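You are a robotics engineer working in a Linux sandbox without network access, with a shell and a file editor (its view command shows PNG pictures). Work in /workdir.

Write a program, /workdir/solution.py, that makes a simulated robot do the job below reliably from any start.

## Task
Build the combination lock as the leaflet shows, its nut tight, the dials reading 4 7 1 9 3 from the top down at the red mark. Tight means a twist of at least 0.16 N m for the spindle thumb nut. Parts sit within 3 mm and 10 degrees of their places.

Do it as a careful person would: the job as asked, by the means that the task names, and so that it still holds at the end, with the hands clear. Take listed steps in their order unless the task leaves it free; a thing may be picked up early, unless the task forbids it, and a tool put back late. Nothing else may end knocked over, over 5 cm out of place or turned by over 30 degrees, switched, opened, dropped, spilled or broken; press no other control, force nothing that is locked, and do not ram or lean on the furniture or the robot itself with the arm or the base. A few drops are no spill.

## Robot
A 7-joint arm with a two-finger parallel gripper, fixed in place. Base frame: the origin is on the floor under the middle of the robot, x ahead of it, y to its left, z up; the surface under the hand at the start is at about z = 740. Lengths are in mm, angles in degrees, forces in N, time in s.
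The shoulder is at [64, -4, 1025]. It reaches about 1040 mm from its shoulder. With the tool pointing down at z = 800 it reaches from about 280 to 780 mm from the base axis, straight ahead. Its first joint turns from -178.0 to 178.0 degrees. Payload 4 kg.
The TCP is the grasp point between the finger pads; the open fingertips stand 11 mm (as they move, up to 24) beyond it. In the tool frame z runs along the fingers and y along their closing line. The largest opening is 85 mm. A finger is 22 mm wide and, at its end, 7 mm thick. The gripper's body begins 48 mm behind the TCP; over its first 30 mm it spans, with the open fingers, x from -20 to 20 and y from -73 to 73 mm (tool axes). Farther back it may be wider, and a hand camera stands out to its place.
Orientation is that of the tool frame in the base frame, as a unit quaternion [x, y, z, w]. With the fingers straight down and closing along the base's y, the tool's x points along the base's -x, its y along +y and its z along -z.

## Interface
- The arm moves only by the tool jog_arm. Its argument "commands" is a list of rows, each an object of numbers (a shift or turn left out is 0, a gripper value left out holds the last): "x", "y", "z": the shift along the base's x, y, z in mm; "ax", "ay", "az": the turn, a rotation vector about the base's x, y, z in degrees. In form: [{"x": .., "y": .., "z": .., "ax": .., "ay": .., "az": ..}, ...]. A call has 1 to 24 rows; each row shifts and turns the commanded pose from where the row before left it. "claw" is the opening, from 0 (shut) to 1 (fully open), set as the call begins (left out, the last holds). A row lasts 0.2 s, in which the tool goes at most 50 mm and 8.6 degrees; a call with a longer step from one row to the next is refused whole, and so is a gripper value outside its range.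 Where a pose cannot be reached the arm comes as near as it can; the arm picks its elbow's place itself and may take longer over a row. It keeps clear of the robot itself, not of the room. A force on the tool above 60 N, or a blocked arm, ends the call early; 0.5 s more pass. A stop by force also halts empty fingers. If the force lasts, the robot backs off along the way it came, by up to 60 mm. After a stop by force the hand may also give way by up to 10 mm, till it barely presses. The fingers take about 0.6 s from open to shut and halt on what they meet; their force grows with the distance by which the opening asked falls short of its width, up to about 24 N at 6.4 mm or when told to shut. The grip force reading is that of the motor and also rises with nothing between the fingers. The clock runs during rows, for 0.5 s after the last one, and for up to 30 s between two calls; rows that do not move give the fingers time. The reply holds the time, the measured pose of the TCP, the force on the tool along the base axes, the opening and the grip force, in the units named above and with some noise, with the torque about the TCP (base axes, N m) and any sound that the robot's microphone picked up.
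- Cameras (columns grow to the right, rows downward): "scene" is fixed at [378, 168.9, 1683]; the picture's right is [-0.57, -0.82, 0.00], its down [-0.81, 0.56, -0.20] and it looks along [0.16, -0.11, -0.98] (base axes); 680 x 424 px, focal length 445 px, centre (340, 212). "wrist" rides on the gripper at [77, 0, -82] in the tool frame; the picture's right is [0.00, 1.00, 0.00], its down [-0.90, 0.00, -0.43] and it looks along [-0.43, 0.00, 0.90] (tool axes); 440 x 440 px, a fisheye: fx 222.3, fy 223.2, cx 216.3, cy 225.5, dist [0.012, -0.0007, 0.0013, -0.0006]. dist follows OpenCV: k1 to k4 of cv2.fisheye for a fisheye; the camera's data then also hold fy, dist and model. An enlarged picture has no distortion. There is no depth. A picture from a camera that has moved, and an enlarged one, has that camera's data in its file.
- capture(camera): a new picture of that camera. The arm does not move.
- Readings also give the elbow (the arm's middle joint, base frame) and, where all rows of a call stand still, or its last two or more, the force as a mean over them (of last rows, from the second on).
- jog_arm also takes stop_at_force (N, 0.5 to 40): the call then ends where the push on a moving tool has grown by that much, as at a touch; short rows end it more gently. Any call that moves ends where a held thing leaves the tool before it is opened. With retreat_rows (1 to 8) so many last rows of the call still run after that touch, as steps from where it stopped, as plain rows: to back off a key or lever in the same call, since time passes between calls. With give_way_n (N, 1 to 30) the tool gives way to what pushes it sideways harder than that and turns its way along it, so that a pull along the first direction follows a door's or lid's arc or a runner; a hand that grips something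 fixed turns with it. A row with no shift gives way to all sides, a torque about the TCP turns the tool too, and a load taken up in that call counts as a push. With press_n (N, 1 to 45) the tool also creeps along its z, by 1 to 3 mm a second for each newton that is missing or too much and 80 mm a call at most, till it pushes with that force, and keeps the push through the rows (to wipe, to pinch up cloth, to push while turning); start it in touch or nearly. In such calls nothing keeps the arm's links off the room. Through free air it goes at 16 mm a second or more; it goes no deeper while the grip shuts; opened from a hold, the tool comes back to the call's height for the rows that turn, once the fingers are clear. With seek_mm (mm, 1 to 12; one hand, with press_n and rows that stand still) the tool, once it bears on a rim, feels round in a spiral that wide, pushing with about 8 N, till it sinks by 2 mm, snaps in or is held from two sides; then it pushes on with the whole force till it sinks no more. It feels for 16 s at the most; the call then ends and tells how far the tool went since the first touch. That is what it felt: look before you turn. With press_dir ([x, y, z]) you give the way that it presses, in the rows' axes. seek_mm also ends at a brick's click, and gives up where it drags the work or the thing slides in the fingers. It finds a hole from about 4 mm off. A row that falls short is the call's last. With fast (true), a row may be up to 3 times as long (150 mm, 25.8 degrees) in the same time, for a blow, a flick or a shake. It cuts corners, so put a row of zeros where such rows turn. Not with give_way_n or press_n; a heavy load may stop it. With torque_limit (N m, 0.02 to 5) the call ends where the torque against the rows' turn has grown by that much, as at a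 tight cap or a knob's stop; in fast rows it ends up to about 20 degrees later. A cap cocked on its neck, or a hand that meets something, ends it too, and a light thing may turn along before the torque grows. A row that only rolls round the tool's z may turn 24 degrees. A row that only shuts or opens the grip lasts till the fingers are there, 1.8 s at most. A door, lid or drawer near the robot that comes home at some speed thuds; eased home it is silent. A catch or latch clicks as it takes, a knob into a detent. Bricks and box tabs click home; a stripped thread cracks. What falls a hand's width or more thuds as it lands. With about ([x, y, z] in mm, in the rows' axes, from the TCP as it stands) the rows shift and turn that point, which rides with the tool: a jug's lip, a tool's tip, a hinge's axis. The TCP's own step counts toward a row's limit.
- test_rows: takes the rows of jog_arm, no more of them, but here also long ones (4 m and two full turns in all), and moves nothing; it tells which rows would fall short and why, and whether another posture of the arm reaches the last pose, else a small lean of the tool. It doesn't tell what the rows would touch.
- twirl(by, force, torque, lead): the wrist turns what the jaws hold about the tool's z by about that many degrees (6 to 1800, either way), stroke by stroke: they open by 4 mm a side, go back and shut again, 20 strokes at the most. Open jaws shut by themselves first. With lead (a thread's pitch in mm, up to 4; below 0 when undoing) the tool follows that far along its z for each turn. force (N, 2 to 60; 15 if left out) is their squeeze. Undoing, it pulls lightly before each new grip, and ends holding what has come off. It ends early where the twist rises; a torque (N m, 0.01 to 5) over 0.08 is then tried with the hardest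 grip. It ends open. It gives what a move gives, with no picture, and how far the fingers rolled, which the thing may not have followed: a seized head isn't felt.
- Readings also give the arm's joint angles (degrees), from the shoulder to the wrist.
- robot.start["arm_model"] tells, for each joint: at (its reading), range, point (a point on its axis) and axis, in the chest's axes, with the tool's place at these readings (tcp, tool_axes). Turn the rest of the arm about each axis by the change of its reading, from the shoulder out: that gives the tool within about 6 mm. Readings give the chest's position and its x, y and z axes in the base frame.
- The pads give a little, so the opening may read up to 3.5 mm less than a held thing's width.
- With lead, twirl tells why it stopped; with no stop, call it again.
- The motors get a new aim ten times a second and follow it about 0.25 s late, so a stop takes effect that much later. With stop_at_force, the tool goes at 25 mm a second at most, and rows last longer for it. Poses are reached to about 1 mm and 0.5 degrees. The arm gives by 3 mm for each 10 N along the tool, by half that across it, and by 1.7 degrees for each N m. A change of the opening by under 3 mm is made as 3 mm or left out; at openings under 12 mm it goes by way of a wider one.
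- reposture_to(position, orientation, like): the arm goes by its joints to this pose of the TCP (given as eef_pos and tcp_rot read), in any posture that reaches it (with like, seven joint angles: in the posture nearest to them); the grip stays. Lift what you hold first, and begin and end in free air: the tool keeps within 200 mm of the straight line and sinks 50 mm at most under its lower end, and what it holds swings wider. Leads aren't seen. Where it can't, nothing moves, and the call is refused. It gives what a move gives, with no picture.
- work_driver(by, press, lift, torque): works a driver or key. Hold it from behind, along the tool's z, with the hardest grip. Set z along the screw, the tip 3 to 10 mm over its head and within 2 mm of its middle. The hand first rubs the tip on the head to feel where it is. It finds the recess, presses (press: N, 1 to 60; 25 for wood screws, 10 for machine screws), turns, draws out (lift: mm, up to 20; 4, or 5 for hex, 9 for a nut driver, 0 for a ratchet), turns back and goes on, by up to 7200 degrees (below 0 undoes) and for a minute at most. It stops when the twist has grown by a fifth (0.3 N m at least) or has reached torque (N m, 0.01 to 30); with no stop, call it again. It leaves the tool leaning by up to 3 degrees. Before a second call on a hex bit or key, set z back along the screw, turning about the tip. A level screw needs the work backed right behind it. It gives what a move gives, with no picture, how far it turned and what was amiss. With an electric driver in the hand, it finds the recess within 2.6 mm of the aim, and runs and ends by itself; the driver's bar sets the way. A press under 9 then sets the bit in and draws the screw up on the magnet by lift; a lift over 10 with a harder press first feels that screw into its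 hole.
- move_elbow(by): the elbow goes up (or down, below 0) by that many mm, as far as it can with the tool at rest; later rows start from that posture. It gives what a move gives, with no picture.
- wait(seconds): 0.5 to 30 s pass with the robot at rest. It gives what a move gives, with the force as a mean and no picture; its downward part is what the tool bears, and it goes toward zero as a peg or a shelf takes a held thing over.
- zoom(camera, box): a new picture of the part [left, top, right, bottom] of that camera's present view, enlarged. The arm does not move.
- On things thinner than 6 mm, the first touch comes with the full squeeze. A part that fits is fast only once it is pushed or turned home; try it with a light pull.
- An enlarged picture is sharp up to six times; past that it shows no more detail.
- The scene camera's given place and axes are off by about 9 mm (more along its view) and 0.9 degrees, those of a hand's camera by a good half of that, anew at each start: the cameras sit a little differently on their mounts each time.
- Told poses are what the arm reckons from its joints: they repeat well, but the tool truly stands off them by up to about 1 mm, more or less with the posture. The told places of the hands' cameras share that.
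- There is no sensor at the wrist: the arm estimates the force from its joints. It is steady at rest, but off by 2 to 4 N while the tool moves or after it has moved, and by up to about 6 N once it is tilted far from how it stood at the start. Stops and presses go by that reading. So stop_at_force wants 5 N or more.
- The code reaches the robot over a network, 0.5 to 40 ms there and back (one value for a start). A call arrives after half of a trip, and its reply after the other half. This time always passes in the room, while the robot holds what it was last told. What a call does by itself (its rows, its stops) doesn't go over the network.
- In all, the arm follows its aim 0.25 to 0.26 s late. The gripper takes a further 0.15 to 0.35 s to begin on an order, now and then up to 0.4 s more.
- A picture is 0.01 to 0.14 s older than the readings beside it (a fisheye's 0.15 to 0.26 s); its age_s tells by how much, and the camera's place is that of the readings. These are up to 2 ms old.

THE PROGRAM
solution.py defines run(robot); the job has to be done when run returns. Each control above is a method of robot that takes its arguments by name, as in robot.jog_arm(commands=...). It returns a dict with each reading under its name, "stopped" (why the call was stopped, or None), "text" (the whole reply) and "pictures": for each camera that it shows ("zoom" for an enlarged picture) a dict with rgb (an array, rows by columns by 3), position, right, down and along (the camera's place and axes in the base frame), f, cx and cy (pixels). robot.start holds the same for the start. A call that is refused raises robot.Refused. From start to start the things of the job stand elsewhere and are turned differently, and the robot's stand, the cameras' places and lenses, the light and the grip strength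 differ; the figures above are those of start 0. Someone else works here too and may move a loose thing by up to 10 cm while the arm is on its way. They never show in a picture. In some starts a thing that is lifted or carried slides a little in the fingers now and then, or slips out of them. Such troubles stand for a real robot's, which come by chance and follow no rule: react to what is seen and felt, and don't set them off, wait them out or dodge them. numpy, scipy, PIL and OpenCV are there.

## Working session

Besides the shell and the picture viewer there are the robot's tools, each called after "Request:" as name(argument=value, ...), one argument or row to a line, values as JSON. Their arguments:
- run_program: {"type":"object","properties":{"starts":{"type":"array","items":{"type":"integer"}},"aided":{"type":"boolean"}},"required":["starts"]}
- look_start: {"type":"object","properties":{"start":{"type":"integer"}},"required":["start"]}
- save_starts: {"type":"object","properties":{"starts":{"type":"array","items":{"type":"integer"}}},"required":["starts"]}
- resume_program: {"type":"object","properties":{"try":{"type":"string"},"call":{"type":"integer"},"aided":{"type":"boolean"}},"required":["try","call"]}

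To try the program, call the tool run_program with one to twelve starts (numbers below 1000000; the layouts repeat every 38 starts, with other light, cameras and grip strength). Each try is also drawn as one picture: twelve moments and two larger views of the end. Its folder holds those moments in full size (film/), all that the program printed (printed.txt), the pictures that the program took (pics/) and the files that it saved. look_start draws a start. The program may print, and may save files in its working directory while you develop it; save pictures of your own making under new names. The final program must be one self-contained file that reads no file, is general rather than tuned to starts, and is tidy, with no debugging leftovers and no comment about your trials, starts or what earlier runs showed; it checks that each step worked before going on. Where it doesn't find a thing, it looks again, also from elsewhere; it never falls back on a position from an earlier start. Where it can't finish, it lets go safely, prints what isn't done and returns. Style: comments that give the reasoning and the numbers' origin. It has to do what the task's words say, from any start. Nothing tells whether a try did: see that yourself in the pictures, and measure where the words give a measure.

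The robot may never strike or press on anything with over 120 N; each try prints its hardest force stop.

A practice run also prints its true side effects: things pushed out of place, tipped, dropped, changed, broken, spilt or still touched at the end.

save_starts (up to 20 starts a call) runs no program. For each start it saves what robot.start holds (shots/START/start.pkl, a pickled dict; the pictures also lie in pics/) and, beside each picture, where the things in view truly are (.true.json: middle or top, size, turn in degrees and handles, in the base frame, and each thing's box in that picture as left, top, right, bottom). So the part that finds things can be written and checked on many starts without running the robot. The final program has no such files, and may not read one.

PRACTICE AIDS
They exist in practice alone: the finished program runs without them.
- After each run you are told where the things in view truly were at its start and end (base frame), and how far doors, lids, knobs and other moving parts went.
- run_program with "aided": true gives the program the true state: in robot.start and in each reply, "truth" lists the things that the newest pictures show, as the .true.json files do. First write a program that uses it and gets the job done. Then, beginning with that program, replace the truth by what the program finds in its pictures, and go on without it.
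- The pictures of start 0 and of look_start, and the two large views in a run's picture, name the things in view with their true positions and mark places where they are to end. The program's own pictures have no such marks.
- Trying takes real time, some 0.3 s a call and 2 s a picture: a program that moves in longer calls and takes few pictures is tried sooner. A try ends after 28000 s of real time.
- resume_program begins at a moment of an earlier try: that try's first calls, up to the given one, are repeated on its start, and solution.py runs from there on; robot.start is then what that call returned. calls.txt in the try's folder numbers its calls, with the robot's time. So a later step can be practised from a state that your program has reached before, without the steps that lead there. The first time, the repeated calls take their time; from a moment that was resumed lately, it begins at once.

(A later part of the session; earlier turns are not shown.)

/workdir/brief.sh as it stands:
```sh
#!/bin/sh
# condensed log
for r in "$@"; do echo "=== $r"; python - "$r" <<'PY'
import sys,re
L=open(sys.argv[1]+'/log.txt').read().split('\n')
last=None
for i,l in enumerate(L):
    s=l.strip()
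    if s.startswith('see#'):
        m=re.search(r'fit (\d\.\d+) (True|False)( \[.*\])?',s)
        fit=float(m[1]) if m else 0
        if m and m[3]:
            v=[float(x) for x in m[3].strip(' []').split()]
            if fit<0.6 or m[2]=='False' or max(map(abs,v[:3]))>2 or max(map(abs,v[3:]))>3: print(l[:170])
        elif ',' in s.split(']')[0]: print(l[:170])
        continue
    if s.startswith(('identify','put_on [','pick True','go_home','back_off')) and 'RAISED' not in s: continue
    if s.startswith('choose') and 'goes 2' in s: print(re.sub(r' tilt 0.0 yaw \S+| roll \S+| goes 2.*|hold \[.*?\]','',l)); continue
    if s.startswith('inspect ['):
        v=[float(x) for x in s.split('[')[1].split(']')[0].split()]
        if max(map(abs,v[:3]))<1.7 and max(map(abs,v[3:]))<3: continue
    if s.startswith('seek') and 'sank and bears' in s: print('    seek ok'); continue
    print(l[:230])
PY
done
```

Request:
run_program(
  starts=[0,7,11,13,6,8,19,12,14,16,17,53],
)

```text
start 0: the program ran to its end; ended at 1486 s after 808 calls; force stops 0; side effects: none; picture: runs/021_start0/film.png
truly, at the start (base frame, mm): dial core middle [540.0, 250.0, 756.0], turned -70.0 degrees; number dial middle [416.0, 40.0, 745.0], turned -109.0 degrees; dial core middle [546.0, 293.0, 756.0], turned -26.0 degrees; number dial middle [538.0, -106.0, 756.0], turned -70.0 degrees; dial core middle [701.0, 44.0, 756.0], turned -136.0 degrees; number dial middle [591.0, 14.0, 756.0], turned 74.0 degrees; dial core middle [657.0, 262.0, 756.0], turned -67.0 degrees; number dial middle [604.0, -96.0, 756.0], turned -65.0 degrees; dial core middle [715.0, 102.0, 756.0], turned 114.0 degrees; number dial middle [678.0, -95.0, 756.0], turned 152.0 degrees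; end collar middle [506.0, 191.0, 758.0], turned 135.0 degrees; spindle thumb nut middle [375.0, 157.0, 746.0], turned -4.0 degrees; lock spindle middle [610.0, 112.0, 811.0], turned -90.0 degrees; combination lock board middle [610.0, 120.0, 745.0], turned -90.0 degrees
truly, at the end (base frame, mm): number dial middle [610.0, 120.0, 802.0], turned -36.0 degrees; number dial middle [610.0, 120.0, 832.0], turned 179.0 degrees; number dial middle [609.0, 120.0, 842.0], turned -72.0 degrees; number dial middle [610.0, 120.0, 812.0], turned 108.0 degrees; dial core middle [610.0, 120.0, 842.0], turned -90.0 degrees; number dial middle [611.0, 120.0, 822.0], turned 35.0 degrees; end collar middle [565.0, -16.0, 758.0], turned 89.0 degrees; spindle thumb nut middle [492.0, 361.0, 757.0], turned 168.0 degrees; lock spindle middle [610.0, 112.0, 811.0], turned -90.0 degrees; combination lock board middle [610.0, 120.0, 745.0], turned -90.0 degrees
upsetting dial [590.3  13.4 755. ] tilt 180.0 yaw -177.9 t 92.7
   hold [ 8.2  0.  22.2] pitch -142.0 roll 0.0 side -36
upsetting dial [605.6 -17.9 766.5] tilt 89.9 yaw -6.9 t 146.4
upsetting dial [602.9 -39.6 755. ] tilt 0.0 yaw -43.6 t 176.2
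upsetting collar [511.6 196.4 757.2] tilt 180.0 yaw 45.6 t 176.2
   hold [ 6.9  0.  20.5] pitch -142.0 roll 0.0 side 171
upsetting collar [536.7  41.4 767.3] tilt 90.4 yaw -158.3 t 233.0
upsetting collar [546.1  17.5 757.2] tilt 0.0 yaw -134.9 t 257.8
upsetting nut [374.6 156.3 745.7] tilt 180.0 yaw -0.0 t 257.8
   hold [ 7.2  0.  21.3] pitch -142.0 roll 0.0 side -27
upsetting nut [505.4 343.2 764.4] tilt 89.5 yaw 33.8 t 305.9
upsetting nut [492.4 359.9 756.7] tilt 0.0 yaw 0.0 t 339.0
core 4: the part slipped out of the fingers
dial 5 (at 4): the arm is in an awkward posture
Stopped, end collar: too many tries. Not done: end collar, thumb nut

start 7: the program ran to its end; ended at 1341 s after 552 calls; force stops 0; side effects: none; picture: runs/021_start7/film.png
truly, at the start (base frame, mm): dial core middle [640.0, 350.0, 756.0], turned -70.0 degrees; number dial middle [486.0, 108.0, 745.0], turned 57.0 degrees; dial core middle [647.0, 408.0, 756.0], turned -111.0 degrees; number dial middle [563.0, 26.0, 756.0], turned 51.0 degrees; dial core middle [693.0, 328.0, 756.0], turned -163.0 degrees; number dial middle [709.0, 107.0, 756.0], turned 104.0 degrees; dial core middle [839.0, 323.0, 756.0], turned -63.0 degrees; number dial middle [710.0, 20.0, 756.0], turned -50.0 degrees; dial core middle [843.0, 275.0, 756.0], turned -169.0 degrees; number dial middle [768.0, 94.0, 756.0], turned -5.0 degrees; end collar middle [526.0, 305.0, 747.0], turned 4.0 degrees; spindle thumb nut middle [605.0, 170.0, 757.0], turned -90.0 degrees; lock spindle middle [710.0, 212.0, 811.0], turned -90.0 degrees
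truly, at the end (base frame, mm): number dial middle [709.0, 220.0, 832.0], turned -180.0 degrees; number dial middle [710.0, 220.0, 822.0], turned 35.0 degrees; number dial middle [710.0, 221.0, 841.0], turned -73.0 degrees; number dial middle [711.0, 220.0, 812.0], turned 107.0 degrees; number dial middle [710.0, 221.0, 802.0], turned -36.0 degrees; end collar middle [718.0, 220.0, 853.0], turned -90.0 degrees; spindle thumb nut middle [710.0, 220.0, 868.0], turned 76.0 degrees; lock spindle middle [710.0, 212.0, 811.0], turned -90.0 degrees; combination lock board middle [710.0, 220.0, 745.0], turned -90.0 degrees
upsetting dial [709.3 106.7 755.4] tilt 180.0 yaw -147.6 t 108.6
   hold [ 8.2  0.  22.2] pitch -142.0 roll 0.0 side -0
upsetting dial [704.6  81.9 766.6] tilt 90.0 yaw -0.4 t 163.9
upsetting dial [704.8  60.3 755.4] tilt 0.0 yaw -72.2 t 191.0
upsetting collar [527.4 296.  746.6] tilt 180.0 yaw -86.9 t 191.0
   hold [ 6.6  0.  20.8] pitch -137.0 roll 0.0 side 162
   trouble the collar isn't where it was
upsetting nut [605.  170.  757.1] tilt 180.0 yaw -0.0 t 202.9
   hold [ 7.2  0.  21.3] pitch -142.0 roll 0.0 side -171
upsetting nut [611.5 130.8 764.8] tilt 89.6 yaw 8.8 t 280.6
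upsetting nut [612.5 111.4 757.1] tilt 0.0 yaw 0.0 t 305.8
The lock is built and its nut is tight.

start 11: the program ran to its end; ended at 3069 s after 917 calls; force stops 0; side effects: none; picture: runs/021_start11/film.png
truly, at the start (base frame, mm): dial core middle [591.0, 369.0, 756.0], turned -56.0 degrees; number dial middle [530.0, 109.0, 756.0], turned 17.0 degrees; dial core middle [591.0, 458.0, 756.0], turned 83.0 degrees; number dial middle [544.0, 41.0, 756.0], turned 40.0 degrees; dial core middle [663.0, 305.0, 756.0], turned -143.0 degrees; number dial middle [701.0, 99.0, 756.0], turned -163.0 degrees; dial core middle [767.0, 286.0, 756.0], turned 6.0 degrees; number dial middle [670.0, 15.0, 756.0], turned -179.0 degrees; dial core middle [756.0, 236.0, 756.0], turned -173.0 degrees; number dial middle [767.0, 62.0, 756.0], turned -32.0 degrees; end collar middle [514.0, 331.0, 758.0], turned 92.0 degrees; spindle thumb nut middle [423.0, 276.0, 746.0], turned -63.0 degrees; lock spindle middle [660.0, 212.0, 811.0], turned -90.0 degrees; combination lock board middle [660.0, 220.0, 745.0], turned -90.0 degrees
truly, at the end (base frame, mm): number dial middle [659.0, 220.0, 802.0], turned -36.0 degrees; number dial middle [659.0, 220.0, 832.0], turned 180.0 degrees; number dial middle [659.0, 220.0, 841.0], turned -72.0 degrees; number dial middle [659.0, 220.0, 822.0], turned 36.0 degrees; number dial middle [660.0, 220.0, 812.0], turned 108.0 degrees; end collar middle [668.0, 220.0, 853.0], turned -90.0 degrees; spindle thumb nut middle [660.0, 221.0, 867.0], turned -177.0 degrees; lock spindle middle [660.0, 212.0, 811.0], turned -90.0 degrees; combination lock board middle [660.0, 220.0, 745.0], turned -90.0 degrees
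upsetting dial [700.6  99.7 755.8] tilt 180.0 yaw -55.1 t 103.8
   hold [ 8.2  0.  22.2] pitch -142.0 roll 0.0 side 144
upsetting dial [699.2  83.4 767.2] tilt 89.8 yaw 173.3 t 156.1
upsetting dial [696.8  61.7 755.8] tilt 0.0 yaw 137.5 t 180.5
upsetting collar [522.9 330.9 758. ] tilt 180.0 yaw 1.8 t 180.5
   hold [ 6.9  0.  20.5] pitch -142.0 roll 0.0 side -180
upsetting collar [522.5 -49.7 767.9] tilt 90.2 yaw 0.4 t 262.6
upsetting collar [515.7 -75.3 758. ] tilt 0.0 yaw -45.8 t 286.0
upsetting nut [422.5 275.7 746.5] tilt 180.0 yaw 0.0 t 286.0
   hold [ 7.2  0.  21.3] pitch -142.0 roll 0.0 side -36
upsetting nut [566.2 314.5 764.9] tilt 90.4 yaw 25.0 t 334.2
upsetting nut [557.3 333.  757.5] tilt 180.0 yaw -0.1 t 374.5
   hold [ 7.2  0.  21.3] pitch -142.0 roll 0.0 side 126
   trouble the nut isn't where it was
   trouble the arm stopped on its way
Stopped, thumb nut: too many tries. Not done: thumb nut

start 13: the program ran to its end; ended at 1401 s after 673 calls; force stops 0; side effects: dial nut is still touched; picture: runs/021_start13/film.png
truly, at the start (base frame, mm): dial core middle [547.0, 38.0, 756.0], turned 59.0 degrees; number dial middle [504.0, 98.0, 756.0], turned 66.0 degrees; dial core middle [540.0, 420.0, 756.0], turned -125.0 degrees; number dial middle [494.0, 19.0, 756.0], turned 97.0 degrees; dial core middle [663.0, 20.0, 756.0], turned -24.0 degrees; number dial middle [636.0, 113.0, 756.0], turned -145.0 degrees; dial core middle [712.0, 272.0, 756.0], turned -14.0 degrees; number dial middle [610.0, 20.0, 756.0], turned -50.0 degrees; dial core middle [700.0, 95.0, 756.0], turned -21.0 degrees; number dial middle [752.0, 23.0, 756.0], turned -153.0 degrees; end collar middle [496.0, 223.0, 758.0], turned -85.0 degrees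; spindle thumb nut middle [492.0, 170.0, 757.0], turned 111.0 degrees; lock spindle middle [610.0, 212.0, 811.0], turned -90.0 degrees; combination lock board middle [610.0, 220.0, 745.0], turned -90.0 degrees
truly, at the end (base frame, mm): number dial middle [611.0, 220.0, 802.0], turned -36.0 degrees; number dial middle [611.0, 220.0, 822.0], turned 35.0 degrees; number dial middle [610.0, 220.0, 841.0], turned -72.0 degrees; number dial middle [611.0, 220.0, 812.0], turned 108.0 degrees; number dial middle [610.0, 221.0, 832.0], turned -180.0 degrees; end collar middle [618.0, 220.0, 853.0], turned -90.0 degrees; spindle thumb nut middle [468.0, 1.0, 1049.0], turned 118.0 degrees; lock spindle middle [610.0, 212.0, 811.0], turned -90.0 degrees; combination lock board middle [610.0, 220.0, 745.0], turned -90.0 degrees
h -142.0 roll 0.0 side 36
upsetting dial [650.6  84.7 767.5] tilt 89.7 yaw -172.6 t 138.3
upsetting dial [652.7  62.4 755.5] tilt 0.0 yaw -101.8 t 168.3
upsetting collar [487.  221.8 757.7] tilt 180.0 yaw -174.5 t 168.3
   hold [-2.6  0.  19.9] pitch 170.0 roll 0.0 side -171
upsetting collar [509.2 309.7 757.7] tilt 180.0 yaw -132.1 t 197.5
   hold [ 2.6  0.  19.9] pitch -170.0 roll 0.0 side -180
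upsetting collar [510.1 309.5 757.7] tilt 180.0 yaw -149.9 t 224.8
   hold [ 2.6  0.  19.9] pitch -170.0 roll 0.0 side -180
upsetting collar [509.7 309.6 757.7] tilt 180.0 yaw -150.3 t 250.1
   hold [ 2.6  0.  19.9] pitch -170.0 roll 0.0 side -180
upsetting collar [509.3 309.5 757.7] tilt 180.0 yaw -151.4 t 275.8
   hold [ 2.6  0.  19.9] pitch -170.0 roll 0.0 side -180
upsetting collar [509.9 309.7 757.7] tilt 180.0 yaw -150.5 t 302.0
   hold [ 2.6  0.  19.9] pitch -170.0 roll 0.0 side -180
upsetting collar [509.4 309.2 757.7] tilt 180.0 yaw -149.9 t 327.9
   hold [ 2.6  0.  19.9] pitch -170.0 roll 0.0 side -180
upsetting nut [492.  170.1 757.2] tilt 180.0 yaw -0.0 t 352.8
   hold [ 7.2  0.  21.3] pitch -142.0 roll 0.0 side -171
upsetting nut [596.4  85.9 764.8] tilt 89.7 yaw -21.5 t 407.4
upsetting nut [589.4  69.6 757.2] tilt 180.0 yaw -0.1 t 450.4
   hold [ 7.2  0.  21.3] pitch -142.0 roll 0.0 side -162
   trouble the arm is in an awkward posture
thumb nut: the arm is in an awkward posture
thumb nut: the arm is in an awkward posture
thumb nut: the arm stopped on its way
thumb nut: the arm is in an awkward posture
thumb nut: the arm stopped on its way
thumb nut: the arm stopped on its way
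thumb nut: the arm is in an awkward posture
thumb nut: the arm stopped on its way
thumb nut: the arm stopped on its way
thumb nut: the arm is in an awkward posture
thumb nut: the arm stopped on its way
thumb nut: the arm stopped on its way
thumb nut: the arm is in an awkward posture
thumb nut: the arm stopped on its way
thumb nut: the arm stopped on its way
thumb nut: the arm is in an awkward posture
thumb nut: the arm stopped on its way
thumb nut: the arm stopped on its way
thumb nut: the arm is in an awkward posture
thumb nut: the arm doesn't get to its resting place
thumb nut: the arm doesn't get to its resting place
thumb nut: the arm doesn't get to its resting place
thumb nut: the arm doesn't get to its resting place
thumb nut: the arm doesn't get to its resting place
Stopped, thumb nut: too many tries. Not done: thumb nut
leaving: the arm doesn't get to its resting place

start 6: the program ran to its end; ended at 940 s after 383 calls; force stops 0; side effects: none; picture: runs/021_start6/film.png
truly, at the start (base frame, mm): dial core middle [540.0, 250.0, 756.0], turned -70.0 degrees; number dial middle [540.0, -10.0, 756.0], turned -90.0 degrees; dial core middle [540.0, 320.0, 756.0], turned -125.0 degrees; number dial middle [474.0, -92.0, 756.0], turned 133.0 degrees; dial core middle [778.0, 194.0, 745.0], turned -121.0 degrees; number dial middle [649.0, 14.0, 756.0], turned -169.0 degrees; dial core middle [718.0, 298.0, 756.0], turned 4.0 degrees; number dial middle [610.0, -80.0, 756.0], turned -50.0 degrees; dial core middle [704.0, 93.0, 756.0], turned -32.0 degrees; number dial middle [667.0, -80.0, 756.0], turned 8.0 degrees; end collar middle [521.0, 95.0, 758.0], turned -1.0 degrees; spindle thumb nut middle [464.0, 94.0, 757.0],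 turned 7.0 degrees; lock spindle middle [610.0, 112.0, 811.0], turned -90.0 degrees; combination lock board middle [610.0, 120.0, 745.0], turned -90.0 degrees; combination lock leaflet middle [888.0, 95.0, 873.0], turned -89.0 degrees
truly, at the end (base frame, mm): number dial middle [611.0, 120.0, 812.0], turned 108.0 degrees; number dial middle [609.0, 119.0, 841.0], turned -73.0 degrees; number dial middle [610.0, 120.0, 802.0], turned -36.0 degrees; number dial middle [610.0, 120.0, 822.0], turned 36.0 degrees; number dial middle [610.0, 120.0, 832.0], turned 179.0 degrees; end collar middle [619.0, 120.0, 853.0], turned -90.0 degrees; spindle thumb nut middle [610.0, 120.0, 868.0], turned 171.0 degrees; lock spindle middle [610.0, 112.0, 811.0], turned -90.0 degrees; combination lock board middle [610.0, 120.0, 745.0], turned -90.0 degrees
The lock is built and its nut is tight.

start 8: the program ran to its end; ended at 818 s after 337 calls; force stops 0; side effects: none; picture: runs/021_start8/film.png
truly, at the start (base frame, mm): dial core middle [540.0, 250.0, 756.0], turned -70.0 degrees; number dial middle [471.0, -15.0, 756.0], turned -34.0 degrees; dial core middle [548.0, 300.0, 756.0], turned 179.0 degrees; number dial middle [498.0, -94.0, 756.0], turned 33.0 degrees; dial core middle [747.0, 115.0, 756.0], turned -31.0 degrees; number dial middle [589.0, -10.0, 756.0], turned -174.0 degrees; dial core middle [742.0, 50.0, 756.0], turned 56.0 degrees; number dial middle [576.0, -88.0, 756.0], turned -125.0 degrees; dial core middle [718.0, 179.0, 756.0], turned -177.0 degrees; number dial middle [709.0, -92.0, 756.0], turned 175.0 degrees; end collar middle [496.0, 197.0, 758.0], turned 105.0 degrees; spindle thumb nut middle [473.0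, 44.0, 757.0], turned -126.0 degrees; lock spindle middle [610.0, 112.0, 811.0], turned -90.0 degrees; combination lock board middle [610.0, 120.0, 745.0], turned -90.0 degrees
truly, at the end (base frame, mm): number dial middle [611.0, 120.0, 812.0], turned 107.0 degrees; number dial middle [611.0, 119.0, 841.0], turned -72.0 degrees; number dial middle [610.0, 120.0, 802.0], turned -36.0 degrees; number dial middle [610.0, 120.0, 822.0], turned 36.0 degrees; number dial middle [610.0, 120.0, 832.0], turned -180.0 degrees; end collar middle [619.0, 120.0, 853.0], turned -89.0 degrees; spindle thumb nut middle [610.0, 120.0, 868.0], turned 35.0 degrees; lock spindle middle [610.0, 112.0, 811.0], turned -90.0 degrees; combination lock board middle [610.0, 120.0, 745.0], turned -90.0 degrees
dial 3 (at 1): the dial isn't where it was
The lock is built and its nut is tight.

start 19: the program ran to its end; ended at 850 s after 345 calls; force stops 0; side effects: none; picture: runs/021_start19/film.png
truly, at the start (base frame, mm): dial core middle [540.0, 250.0, 756.0], turned -70.0 degrees; number dial middle [483.0, 10.0, 756.0], turned 115.0 degrees; dial core middle [540.0, 320.0, 756.0], turned -125.0 degrees; number dial middle [498.0, -96.0, 756.0], turned -87.0 degrees; dial core middle [694.0, 144.0, 756.0], turned 115.0 degrees; number dial middle [627.0, 13.0, 756.0], turned 53.0 degrees; dial core middle [705.0, 202.0, 756.0], turned -12.0 degrees; number dial middle [623.0, -69.0, 756.0], turned 156.0 degrees; dial core middle [753.0, 271.0, 756.0], turned -126.0 degrees; number dial middle [698.0, 38.0, 756.0], turned 87.0 degrees; end collar middle [435.0, 153.0, 747.0], turned -164.0 degrees; spindle thumb nut middle [487.0, 90.0, 757.0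], turned -67.0 degrees; lock spindle middle [610.0, 112.0, 811.0], turned -90.0 degrees; combination lock board middle [610.0, 120.0, 745.0], turned -90.0 degrees
truly, at the end (base frame, mm): number dial middle [610.0, 121.0, 822.0], turned 36.0 degrees; number dial middle [609.0, 121.0, 841.0], turned -73.0 degrees; number dial middle [609.0, 120.0, 802.0], turned -35.0 degrees; number dial middle [610.0, 121.0, 832.0], turned -180.0 degrees; number dial middle [610.0, 119.0, 812.0], turned 108.0 degrees; end collar middle [619.0, 120.0, 853.0], turned -90.0 degrees; spindle thumb nut middle [610.0, 120.0, 868.0], turned 116.0 degrees; lock spindle middle [610.0, 112.0, 811.0], turned -90.0 degrees; combination lock board middle [610.0, 120.0, 745.0], turned -90.0 degrees
The lock is built and its nut is tight.

start 12: the program ran to its end; ended at 859 s after 357 calls; force stops 0; side effects: none; picture: runs/021_start12/film.png
truly, at the start (base frame, mm): dial core middle [540.0, 250.0, 756.0], turned -70.0 degrees; number dial middle [376.0, -50.0, 745.0], turned -47.0 degrees; dial core middle [540.0, 320.0, 756.0], turned -125.0 degrees; number dial middle [495.0, -82.0, 756.0], turned -171.0 degrees; dial core middle [580.0, 268.0, 756.0], turned 101.0 degrees; number dial middle [610.0, -10.0, 756.0], turned 125.0 degrees; dial core middle [683.0, 232.0, 756.0], turned -15.0 degrees; number dial middle [579.0, -95.0, 756.0], turned 0.0 degrees; dial core middle [650.0, 285.0, 756.0], turned -135.0 degrees; number dial middle [677.0, 14.0, 756.0], turned -167.0 degrees; end collar middle [411.0, 155.0, 747.0], turned 168.0 degrees; spindle thumb nut middle [465.0, 64.0, 757.0], turned 10.0 degrees; lock spindle middle [610.0,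 112.0, 811.0], turned -90.0 degrees
truly, at the end (base frame, mm): number dial middle [609.0, 119.0, 841.0], turned -72.0 degrees; number dial middle [610.0, 120.0, 832.0], turned 179.0 degrees; number dial middle [611.0, 120.0, 812.0], turned 108.0 degrees; number dial middle [611.0, 121.0, 822.0], turned 37.0 degrees; number dial middle [611.0, 120.0, 802.0], turned -36.0 degrees; end collar middle [619.0, 120.0, 853.0], turned -90.0 degrees; spindle thumb nut middle [610.0, 120.0, 868.0], turned 147.0 degrees; lock spindle middle [610.0, 112.0, 811.0], turned -90.0 degrees; combination lock board middle [610.0, 120.0, 745.0], turned -90.0 degrees
core 4: the part slipped out of the fingers
thumb nut: the nut isn't where it was
The lock is built and its nut is tight.

start 14: the program ran to its end; ended at 821 s after 340 calls; force stops 0; side effects: none; picture: runs/021_start14/film.png
truly, at the start (base frame, mm): dial core middle [540.0, 250.0, 756.0], turned -70.0 degrees; number dial middle [512.0, -53.0, 756.0], turned -32.0 degrees; dial core middle [540.0, 320.0, 756.0], turned -125.0 degrees; number dial middle [528.0, -111.0, 756.0], turned -44.0 degrees; dial core middle [657.0, 333.0, 756.0], turned -137.0 degrees; number dial middle [610.0, -10.0, 756.0], turned 125.0 degrees; dial core middle [687.0, 162.0, 756.0], turned 37.0 degrees; number dial middle [610.0, -80.0, 756.0], turned -50.0 degrees; dial core middle [575.0, 206.0, 756.0], turned -9.0 degrees; number dial middle [732.0, -47.0, 756.0], turned 97.0 degrees; end collar middle [474.0, 171.0, 758.0], turned 20.0 degrees; spindle thumb nut middle [461.0, 80.0, 757.0], turned -11.0 degrees; lock spindle middle [610.0, 112.0, 811.0], turned -90.0 degrees; combination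 lock board middle [610.0, 120.0, 745.0], turned -90.0 degrees
truly, at the end (base frame, mm): number dial middle [611.0, 120.0, 812.0], turned 108.0 degrees; number dial middle [610.0, 120.0, 841.0], turned -72.0 degrees; number dial middle [610.0, 120.0, 802.0], turned -37.0 degrees; number dial middle [609.0, 120.0, 822.0], turned 35.0 degrees; number dial middle [611.0, 120.0, 832.0], turned 179.0 degrees; end collar middle [619.0, 120.0, 853.0], turned -90.0 degrees; spindle thumb nut middle [610.0, 120.0, 868.0], turned 156.0 degrees; lock spindle middle [610.0, 112.0, 811.0], turned -90.0 degrees; combination lock board middle [610.0, 120.0, 745.0], turned -90.0 degrees
core 4: the core isn't where it was
The lock is built and its nut is tight.

start 16: the program ran to its end; ended at 840 s after 336 calls; force stops 0; side effects: none; picture: runs/021_start16/film.png
truly, at the start (base frame, mm): dial core middle [540.0, 450.0, 756.0], turned -70.0 degrees; number dial middle [425.0, 201.0, 745.0], turned 53.0 degrees; dial core middle [540.0, 520.0, 756.0], turned -125.0 degrees; number dial middle [480.0, 112.0, 756.0], turned 2.0 degrees; dial core middle [700.0, 254.0, 756.0], turned 90.0 degrees; number dial middle [610.0, 190.0, 756.0], turned 125.0 degrees; dial core middle [697.0, 304.0, 756.0], turned 74.0 degrees; number dial middle [610.0, 120.0, 756.0], turned -50.0 degrees; dial core middle [717.0, 374.0, 756.0], turned 124.0 degrees; number dial middle [679.0, 191.0, 756.0], turned 81.0 degrees; end collar middle [404.0, 375.0, 747.0], turned 37.0 degrees; spindle thumb nut middle [395.0, 268.0, 746.0], turned -176.0 degrees; lock spindle middle [610.0, 312.0, 811.0], turned -90.0 degrees
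truly, at the end (base frame, mm): number dial middle [610.0, 320.0, 832.0], turned 180.0 degrees; number dial middle [610.0, 321.0, 841.0], turned -73.0 degrees; number dial middle [611.0, 321.0, 802.0], turned -36.0 degrees; number dial middle [611.0, 320.0, 822.0], turned 35.0 degrees; number dial middle [609.0, 319.0, 812.0], turned 108.0 degrees; end collar middle [619.0, 320.0, 853.0], turned -90.0 degrees; spindle thumb nut middle [610.0, 320.0, 868.0], turned 4.0 degrees; lock spindle middle [610.0, 312.0, 811.0], turned -90.0 degrees; combination lock board middle [610.0, 320.0, 745.0], turned -90.0 degrees
Not at the red mark: dial 1 (at 3)

start 17: the program ran to its end; ended at 1013 s after 421 calls; force stops 0; side effects: none; picture: runs/021_start17/film.png
truly, at the start (base frame, mm): dial core middle [540.0, 350.0, 756.0], turned -70.0 degrees; number dial middle [404.0, 83.0, 745.0], turned 0.0 degrees; dial core middle [547.0, 394.0, 756.0], turned 38.0 degrees; number dial middle [327.0, 114.0, 745.0], turned -170.0 degrees; dial core middle [752.0, 305.0, 756.0], turned -64.0 degrees; number dial middle [610.0, 90.0, 756.0], turned 125.0 degrees; dial core middle [687.0, 312.0, 756.0], turned 55.0 degrees; number dial middle [610.0, 20.0, 756.0], turned -50.0 degrees; dial core middle [739.0, 220.0, 756.0], turned -47.0 degrees; number dial middle [671.0, 98.0, 756.0], turned -81.0 degrees; end collar middle [411.0, 166.0, 747.0], turned 5.0 degrees; spindle thumb nut middle [505.0, 170.0, 757.0], turned -90.0 degrees; lock spindle middle [610.0, 212.0, 811.0], turned -90.0 degrees; combination lock board middle [610.0, 220.0, 745.0], turned -90.0 degrees
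truly, at the end (base frame, mm): number dial middle [609.0, 221.0, 832.0], turned 179.0 degrees; number dial middle [610.0, 220.0, 841.0], turned -72.0 degrees; number dial middle [609.0, 219.0, 812.0], turned 107.0 degrees; number dial middle [610.0, 221.0, 822.0], turned 35.0 degrees; number dial middle [610.0, 220.0, 802.0], turned -36.0 degrees; end collar middle [618.0, 221.0, 853.0], turned -90.0 degrees; spindle thumb nut middle [610.0, 220.0, 868.0], turned 83.0 degrees; lock spindle middle [610.0, 212.0, 811.0], turned -90.0 degrees; combination lock board middle [610.0, 220.0, 745.0], turned -90.0 degrees
dial 1 (at 3): the dial has turned in the fingers
dial 4 (at 7): the part slipped out of the fingers
thumb nut: the part slipped out of the fingers
The lock is built and its nut is tight.

start 53: the program ran to its end; ended at 974 s after 397 calls; force stops 0; side effects: none; picture: runs/021_start53/film.png
truly, at the start (base frame, mm): dial core middle [590.0, 370.0, 756.0], turned -13.0 degrees; number dial middle [507.0, 110.0, 755.0], turned 62.0 degrees; dial core middle [590.0, 470.0, 756.0], turned -125.0 degrees; number dial middle [573.0, 70.0, 756.0], turned -65.0 degrees; dial core middle [637.0, 366.0, 756.0], turned 0.0 degrees; number dial middle [651.0, 159.0, 756.0], turned -11.0 degrees; dial core middle [659.0, 450.0, 756.0], turned -65.0 degrees; number dial middle [704.0, 94.0, 756.0], turned -75.0 degrees; dial core middle [772.0, 436.0, 756.0], turned 84.0 degrees; number dial middle [754.0, 196.0, 756.0], turned -143.0 degrees; end collar middle [480.0, 320.0, 747.0], turned 2.0 degrees; spindle thumb nut middle [568.0, 238.0, 757.0], turned -133.0 degrees; lock spindle middle [660.0, 262.0, 811.0], turned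 -90.0 degrees; combination lock board middle [660.0, 270.0, 745.0], turned -90.0 degrees
truly, at the end (base frame, mm): number dial middle [660.0, 270.0, 841.0], turned -72.0 degrees; number dial middle [660.0, 270.0, 832.0], turned 180.0 degrees; number dial middle [659.0, 271.0, 802.0], turned -36.0 degrees; number dial middle [660.0, 270.0, 822.0], turned 35.0 degrees; number dial middle [660.0, 270.0, 812.0], turned 108.0 degrees; end collar middle [669.0, 270.0, 853.0], turned -91.0 degrees; spindle thumb nut middle [660.0, 270.0, 868.0], turned 29.0 degrees; lock spindle middle [660.0, 262.0, 811.0], turned -90.0 degrees; combination lock board middle [660.0, 270.0, 745.0], turned -90.0 degrees
dial 5 (at 4): the part slipped out of the fingers
The lock is built and its nut is tight.
```

```bash
cd /workdir && ./brief.sh runs/021_start13 | awk '/thumb nut/{f=1} /nut/{n++} n>0' | head -90 | cut -c1-260
```

```text
      see#[48, 49, 50] nut [596.4  85.9 764.8] tilt 90.3 yaw -21.5 fit 0.71 True 
  set_down  [4.6s]
  survey 12 parts [0.0s]
  topple [596.4  85.9 764.8] tilt 89.7 yaw -21.5 [604.6 106.9 796.7] tilt 180.0 yaw -111.3 [0.1s]
      see#[52, 53, 54] nut [589.6  67.9 754.4] tilt 1.0 yaw -0.1 fit 0.67 True 
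  survey 12 parts [4.9s]
choose core 1 [589.4  69.6 757.2] tilt 180.0 yaw -0.1 hold [ 7.2  0.  21.3] pitch -142.0 roll 0.0 side -162 goes 0
  pick RAISED Trouble('the arm is in an awkward posture') | stopped: None w 40.1 at [564.5  78.6 814. ] t 464.4 [47.6, 41.6, 34.5, 125.7, -18.0, -11.3, 154.0]
choose core 1 [712.2 271.9 755.7] tilt 0.0 yaw -103.6 hold [ 8.1  0.  22.8] pitch 38.0 roll 0.0 side -126 goes 0
      see#[56, 57, 58] core [599.6 355.8 761.3] tilt 90.0 yaw 35.9 fit 0.84 True 
  set_down  [2.8s]
  survey 12 parts [1.2s]
UPSET DONE
  survey 12 parts [0.0s]
choose core 1 [700.3  95.3 755.7]  pitch -0.0 side 90
    short [610.7 220.4 882.7] to [610.3 220.1 824.9] [0.4, -0.3, 0.2]  [22.8, 46.3, 2.3, 66.9, -1.8, 67.0, -109.8]
    seek ok
  survey 11 parts [0.0s]
choose dial 1 (at 3) [504.3  98.2 755.5]  pitch -0.0 side -144
    seek ok
  survey 10 parts [0.0s]
choose core 2 [547.1  38.2 755.7]  pitch -0.0 side 90
  survey 9 parts [0.0s]
choose dial 2 (at 9) [610.2  20.1 755.5]  pitch -0.0 side -72
  survey 8 parts [0.0s]
choose core 3 [663.3  20.  755.7]  pitch -0.0 side 81
    see#[78] core [610.6 220.5 822.4] tilt 0.5 yaw -179.7 fit 0.63 False [-0.3 -0.5  0.6 -0.5 -0.1  0. ]
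  survey 7 parts [0.0s]
choose dial 3 (at 1) [494.4  18.9 755.5]  pitch -0.0 side 144
  survey 6 parts [0.0s]
choose core 4 [539.9 420.2 755.7]  pitch -0.0 side -90
    see#[84] core [610.2 220.5 832. ] tilt 1.1 yaw 179.0 fit 0.59 True [ 0.1 -0.5  0.3  1.1 -0.2 -1.3]
  survey 5 parts [0.0s]
choose dial 4 (at 7) [752.3  23.2 755.5]  pitch -0.0 side -108
    short [610.3 220.  861.3] to [610. 220. 852.] [0.1, -0.1, 2.1]  [21.3, 47.3, -0.6, 69.0, 0.3, 63.4, 158.9]
    seek ok
  survey 4 parts [0.0s]
  topple [599.6 355.8 761.3] tilt 90.0 yaw 35.9 [612.  338.8 789.8] tilt 180.0 yaw 126.0 [0.1s]
  survey 4 parts [0.5s]
choose core 5 [590.6 367.5 755.7]  pitch -0.0 side 90
    see#[92] core [610.8 220.1 841.5] tilt 0.8 yaw -179.7 fit 0.67 False [-0.6 -0.1 -0.2 -0.7  0.3 -0. ]
  survey 3 parts [0.0s]
choose dial 5 (at 4) [652.7  62.4 755.5] tilt 180.0 yaw -101.8 hold [ 8.2  0.  22.2] pitch -142.0 roll 0.0 side 108 goes 0
      see#[94, 95, 96] dial [651.3  85.7 766.6] tilt 90.1 yaw -161.8 fit 0.86 True 
  set_down  [2.1s]
  survey 3 parts [0.0s]
  topple [651.3  85.7 766.6] tilt 90.1 yaw -161.8 [644.8 105.5 801.5] tilt 180.0 yaw -71.8 [0.1s]
  survey 3 parts [0.4s]
choose dial 5 (at 4) [658.   65.5 755.5]  pitch -0.0 side 144
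  survey 2 parts [0.0s]
choose end collar [509.3 308.9 757.7]  pitch -0.0 side 180
  survey 1 parts [0.0s]
choose thumb nut [589.1  68.2 757.2] tilt 180.0 yaw 0.0 hold [ 7.2  0.  21.3] pitch -142.0 roll 0.0 side -162 goes 0
  set_down RAISED Trouble('the arm is in an awkward posture') | stopped: None w 27.2 at [569.3  42.6 806.3] t 1116.3 [-2.3, 67.8, 34.2, 68.3, 116.6, -101.8, -25.1]
  set_down RAISED Trouble('the arm is in an awkward posture') | stopped: None w 27.2 at [525.3  -3.6 804.8] t 1134.7 [-17.5, 62.5, 12.0, 74.0, 135.8, -90.5, -25.9]
    short [489.3  17.3 931.9] to [520.9  38.2 805.9] [0.0, -1.1, 1.4]  [49.2, 93.9, 134.4, 93.2, 114.0, -117.6, -175.4]
  set_down RAISED Trouble('the arm stopped on its way') | stopped: None w 27.2 at [489.3  17.3 931.9] t 1151.1 [49.2, 93.9, 134.4, 93.2, 114.0, -117.6, -175.4]
      short [ 487.6   15.4 1042. ] to [ 489.3   17.3 1070. ] [0.1, -0.6, 0.6]  [48.9, 79.2, 134.7, 82.5, 124.2, -118.2, -175.0]
  set_down RAISED Trouble('the arm is in an awkward posture') | stopped: None w 27.2 at [526.1  -3.2 805.3] t 1166.0 [-16.7, 62.6, 13.6, 74.0, 134.6, -91.2, -25.1]
    short [491.1  17.6 933.1] to [520.9  38.2 805.9] [-0.3, -0.2, 0.7]  [49.1, 93.5, 134.2, 92.9, 113.9, -117.5, -175.3]
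  set_down RAISED Trouble('the arm stopped on its way') | stopped: None w 27.2 at [491.1  17.6 933.1] t 1182.1 [49.1, 93.5, 134.2, 92.9, 113.9, -117.5, -175.3]
      short [ 489.1   15.7 1036.4] to [ 491.1   17.6 1070. ] [-1.0, 0.1, 0.4]  [49.1, 79.4, 133.9, 82.9, 123.9, -117.6, -175.5]
    short [489.5  26.4 933.5] to [520.9  38.2 805.9] [-1.7, 0.8, 0.7]  [50.2, 93.1, 133.6, 92.4, 114.4, -117.6, -175.2]
  set_down RAISED Trouble('the arm stopped on its way') | stopped: None w 27.2 at [489.5  26.4 933.5] t 1194.3 [50.2, 93.1, 133.6, 92.4, 114.4, -117.6, -175.2]
      short [ 488.5   24.7 1035.5] to [ 489.5   26.4 1070. ] [-1.0, 0.2, 0.1]  [50.3, 79.3, 133.4, 82.6, 124.3, -117.6, -175.4]
  set_down RAISED Trouble('the arm is in an awkward posture') | stopped: None w 27.2 at [523.3  -3.2 804.9] t 1208.8 [-16.3, 62.2, 14.2, 74.9, 134.5, -90.8, -24.8]
    short [490.2  16.7 931.3] to [520.9  38.2 805.9] [-0.6, 0.1, 1.4]  [49.0, 93.9, 134.4, 93.1, 113.9, -117.5, -175.3]
  set_down RAISED Trouble('the arm stopped on its way') | stopped: None w 27.2 at [490.2  16.7 931.3] t 1225.1 [49.0, 93.9, 134.4, 93.1, 113.9, -117.5, -175.3]
      short [ 488.6   14.8 1042.6] to [ 490.2   16.7 1070. ] [-0.5, -0.1, 0.3]  [49.1, 78.7, 133.9, 82.2, 124.5, -117.6, -175.3]
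    short [489.8  26.4 933.7] to [520.9  38.2 805.9] [-1.2, -0.5, 0.9]  [50.2, 93.0, 133.6, 92.5, 114.4, -117.5, -175.2]
  set_down RAISED Trouble('the arm stopped on its way') | stopped: None w 27.2 at [489.8  26.4 933.7] t 1236.2 [50.2, 93.0, 133.6, 92.5, 114.4, -117.5, -175.2]
      short [ 488.9   24.7 1036.2] to [ 489.8   26.4 1070. ] [0.9, -0.1, 0.7]  [50.1, 79.2, 133.6, 82.5, 123.9, -117.9, -174.9]
  set_down RAISED Trouble('the arm is in an awkward posture') | stopped: None w 27.2 at [523.5  -2.9 805.5] t 1250.6 [-16.2, 62.4, 14.4, 74.7, 134.3, -91.2, -24.8]
    short [490.6  17.  933.2] to [520.9  38.2 805.9] [0.6, -0.3, 0.3]  [49.0, 93.6, 134.4, 93.1, 113.9, -117.5, -175.1]
  set_down RAISED Trouble('the arm stopped on its way') | stopped: None w 27.2 at [490.6  17.  933.2] t 1266.9 [49.0, 93.6, 134.4, 93.1, 113.9, -117.5, -175.1]
      short [ 489.2   15.5 1035.9] to [ 490.6   17.  1070. ] [-0.5, -0.4, 0.2]  [49.1, 79.5, 133.8, 82.9, 123.9, -117.5, -175.5]
    short [490.   25.8 932.8] to [520.9  38.2 805.9] [-0.6, 0.0, 1.4]  [50.1, 93.4, 133.9, 92.5, 114.2, -117.6, -175.1]
  set_down RAISED Trouble('the arm stopped on its way') | stopped: None w 27.2 at [490.   25.8 932.8] t 1279.3 [50.1, 93.4, 133.9, 92.5, 114.2, -117.6, -175.1]
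      short [ 488.1   24.9 1035.5] to [ 490.    25.8 1070. ] [-0.7, 0.3, 0.4]  [50.2, 79.7, 134.1, 82.8, 123.9, -117.8, -175.3]
  set_down RAISED Trouble('the arm is in an awkward posture') | stopped: None w 27.2 at [525.1  -3.9 804.9] t 1294.8 [-25.2, 62.3, -3.2, 73.6, 146.2, -84.6, -33.1]
    short [490.1  16.7 932.9] to [520.9  38.2 805.9] [-0.3, -0.3, 1.2]  [49.0, 93.6, 134.2, 92.9, 114.1, -117.6, -175.1]
  set_down RAISED Trouble('the arm stopped on its way') | stopped: None w 27.2 at [490.1  16.7 932.9] t 1309.4 [49.0, 93.6, 134.2, 92.9, 114.1, -117.6, -175.1]
      short [ 488.9   15.3 1035.7] to [ 490.1   16.7 1070. ] [-0.9, 0.5, 0.0]  [49.0, 79.5, 133.7, 82.7, 124.1, -117.7, -175.5]
    short [489.   25.6 933.3] to [520.9  38.2 805.9] [-0.1, -0.4, 1.0]  [50.2, 93.1, 133.7, 92.7, 114.4, -117.6, -175.2]
  set_down RAISED Trouble('the arm stopped on its way') | stopped: None w 27.2 at [489.   25.6 933.3] t 1320.5 [50.2, 93.1, 133.7, 92.7, 114.4, -117.6, -175.2]
      short [ 487.6   24.1 1035.9] to [ 489.    25.6 1070. ] [0.3, -0.3, 0.4]  [50.5, 79.2, 133.3, 82.9, 124.4, -117.4, -175.3]
  set_down RAISED Trouble('the arm is in an awkward posture') | stopped: None w 27.2 at [523.9  -3.7 805.3] t 1334.9 [-16.5, 62.3, 14.0, 74.7, 134.6, -90.9, -24.8]
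    short [489.9  16.7 932.7] to [520.9  38.2 805.9] [-0.6, -1.8, 0.6]  [49.1, 93.5, 134.2, 93.1, 114.0, -117.5, -175.2]
  set_down RAISED Trouble('the arm stopped on its way') | stopped: None w 27.2 at [489.9  16.7 932.7] t 1350.1 [49.1, 93.5, 134.2, 93.1, 114.0, -117.5, -175.2]
      short [ 487.9   15.1 1042.8] to [ 489.9   16.7 1070. ] [0.4, -0.6, -0.6]  [49.2, 78.6, 134.0, 82.4, 124.5, -117.6, -175.4]
```

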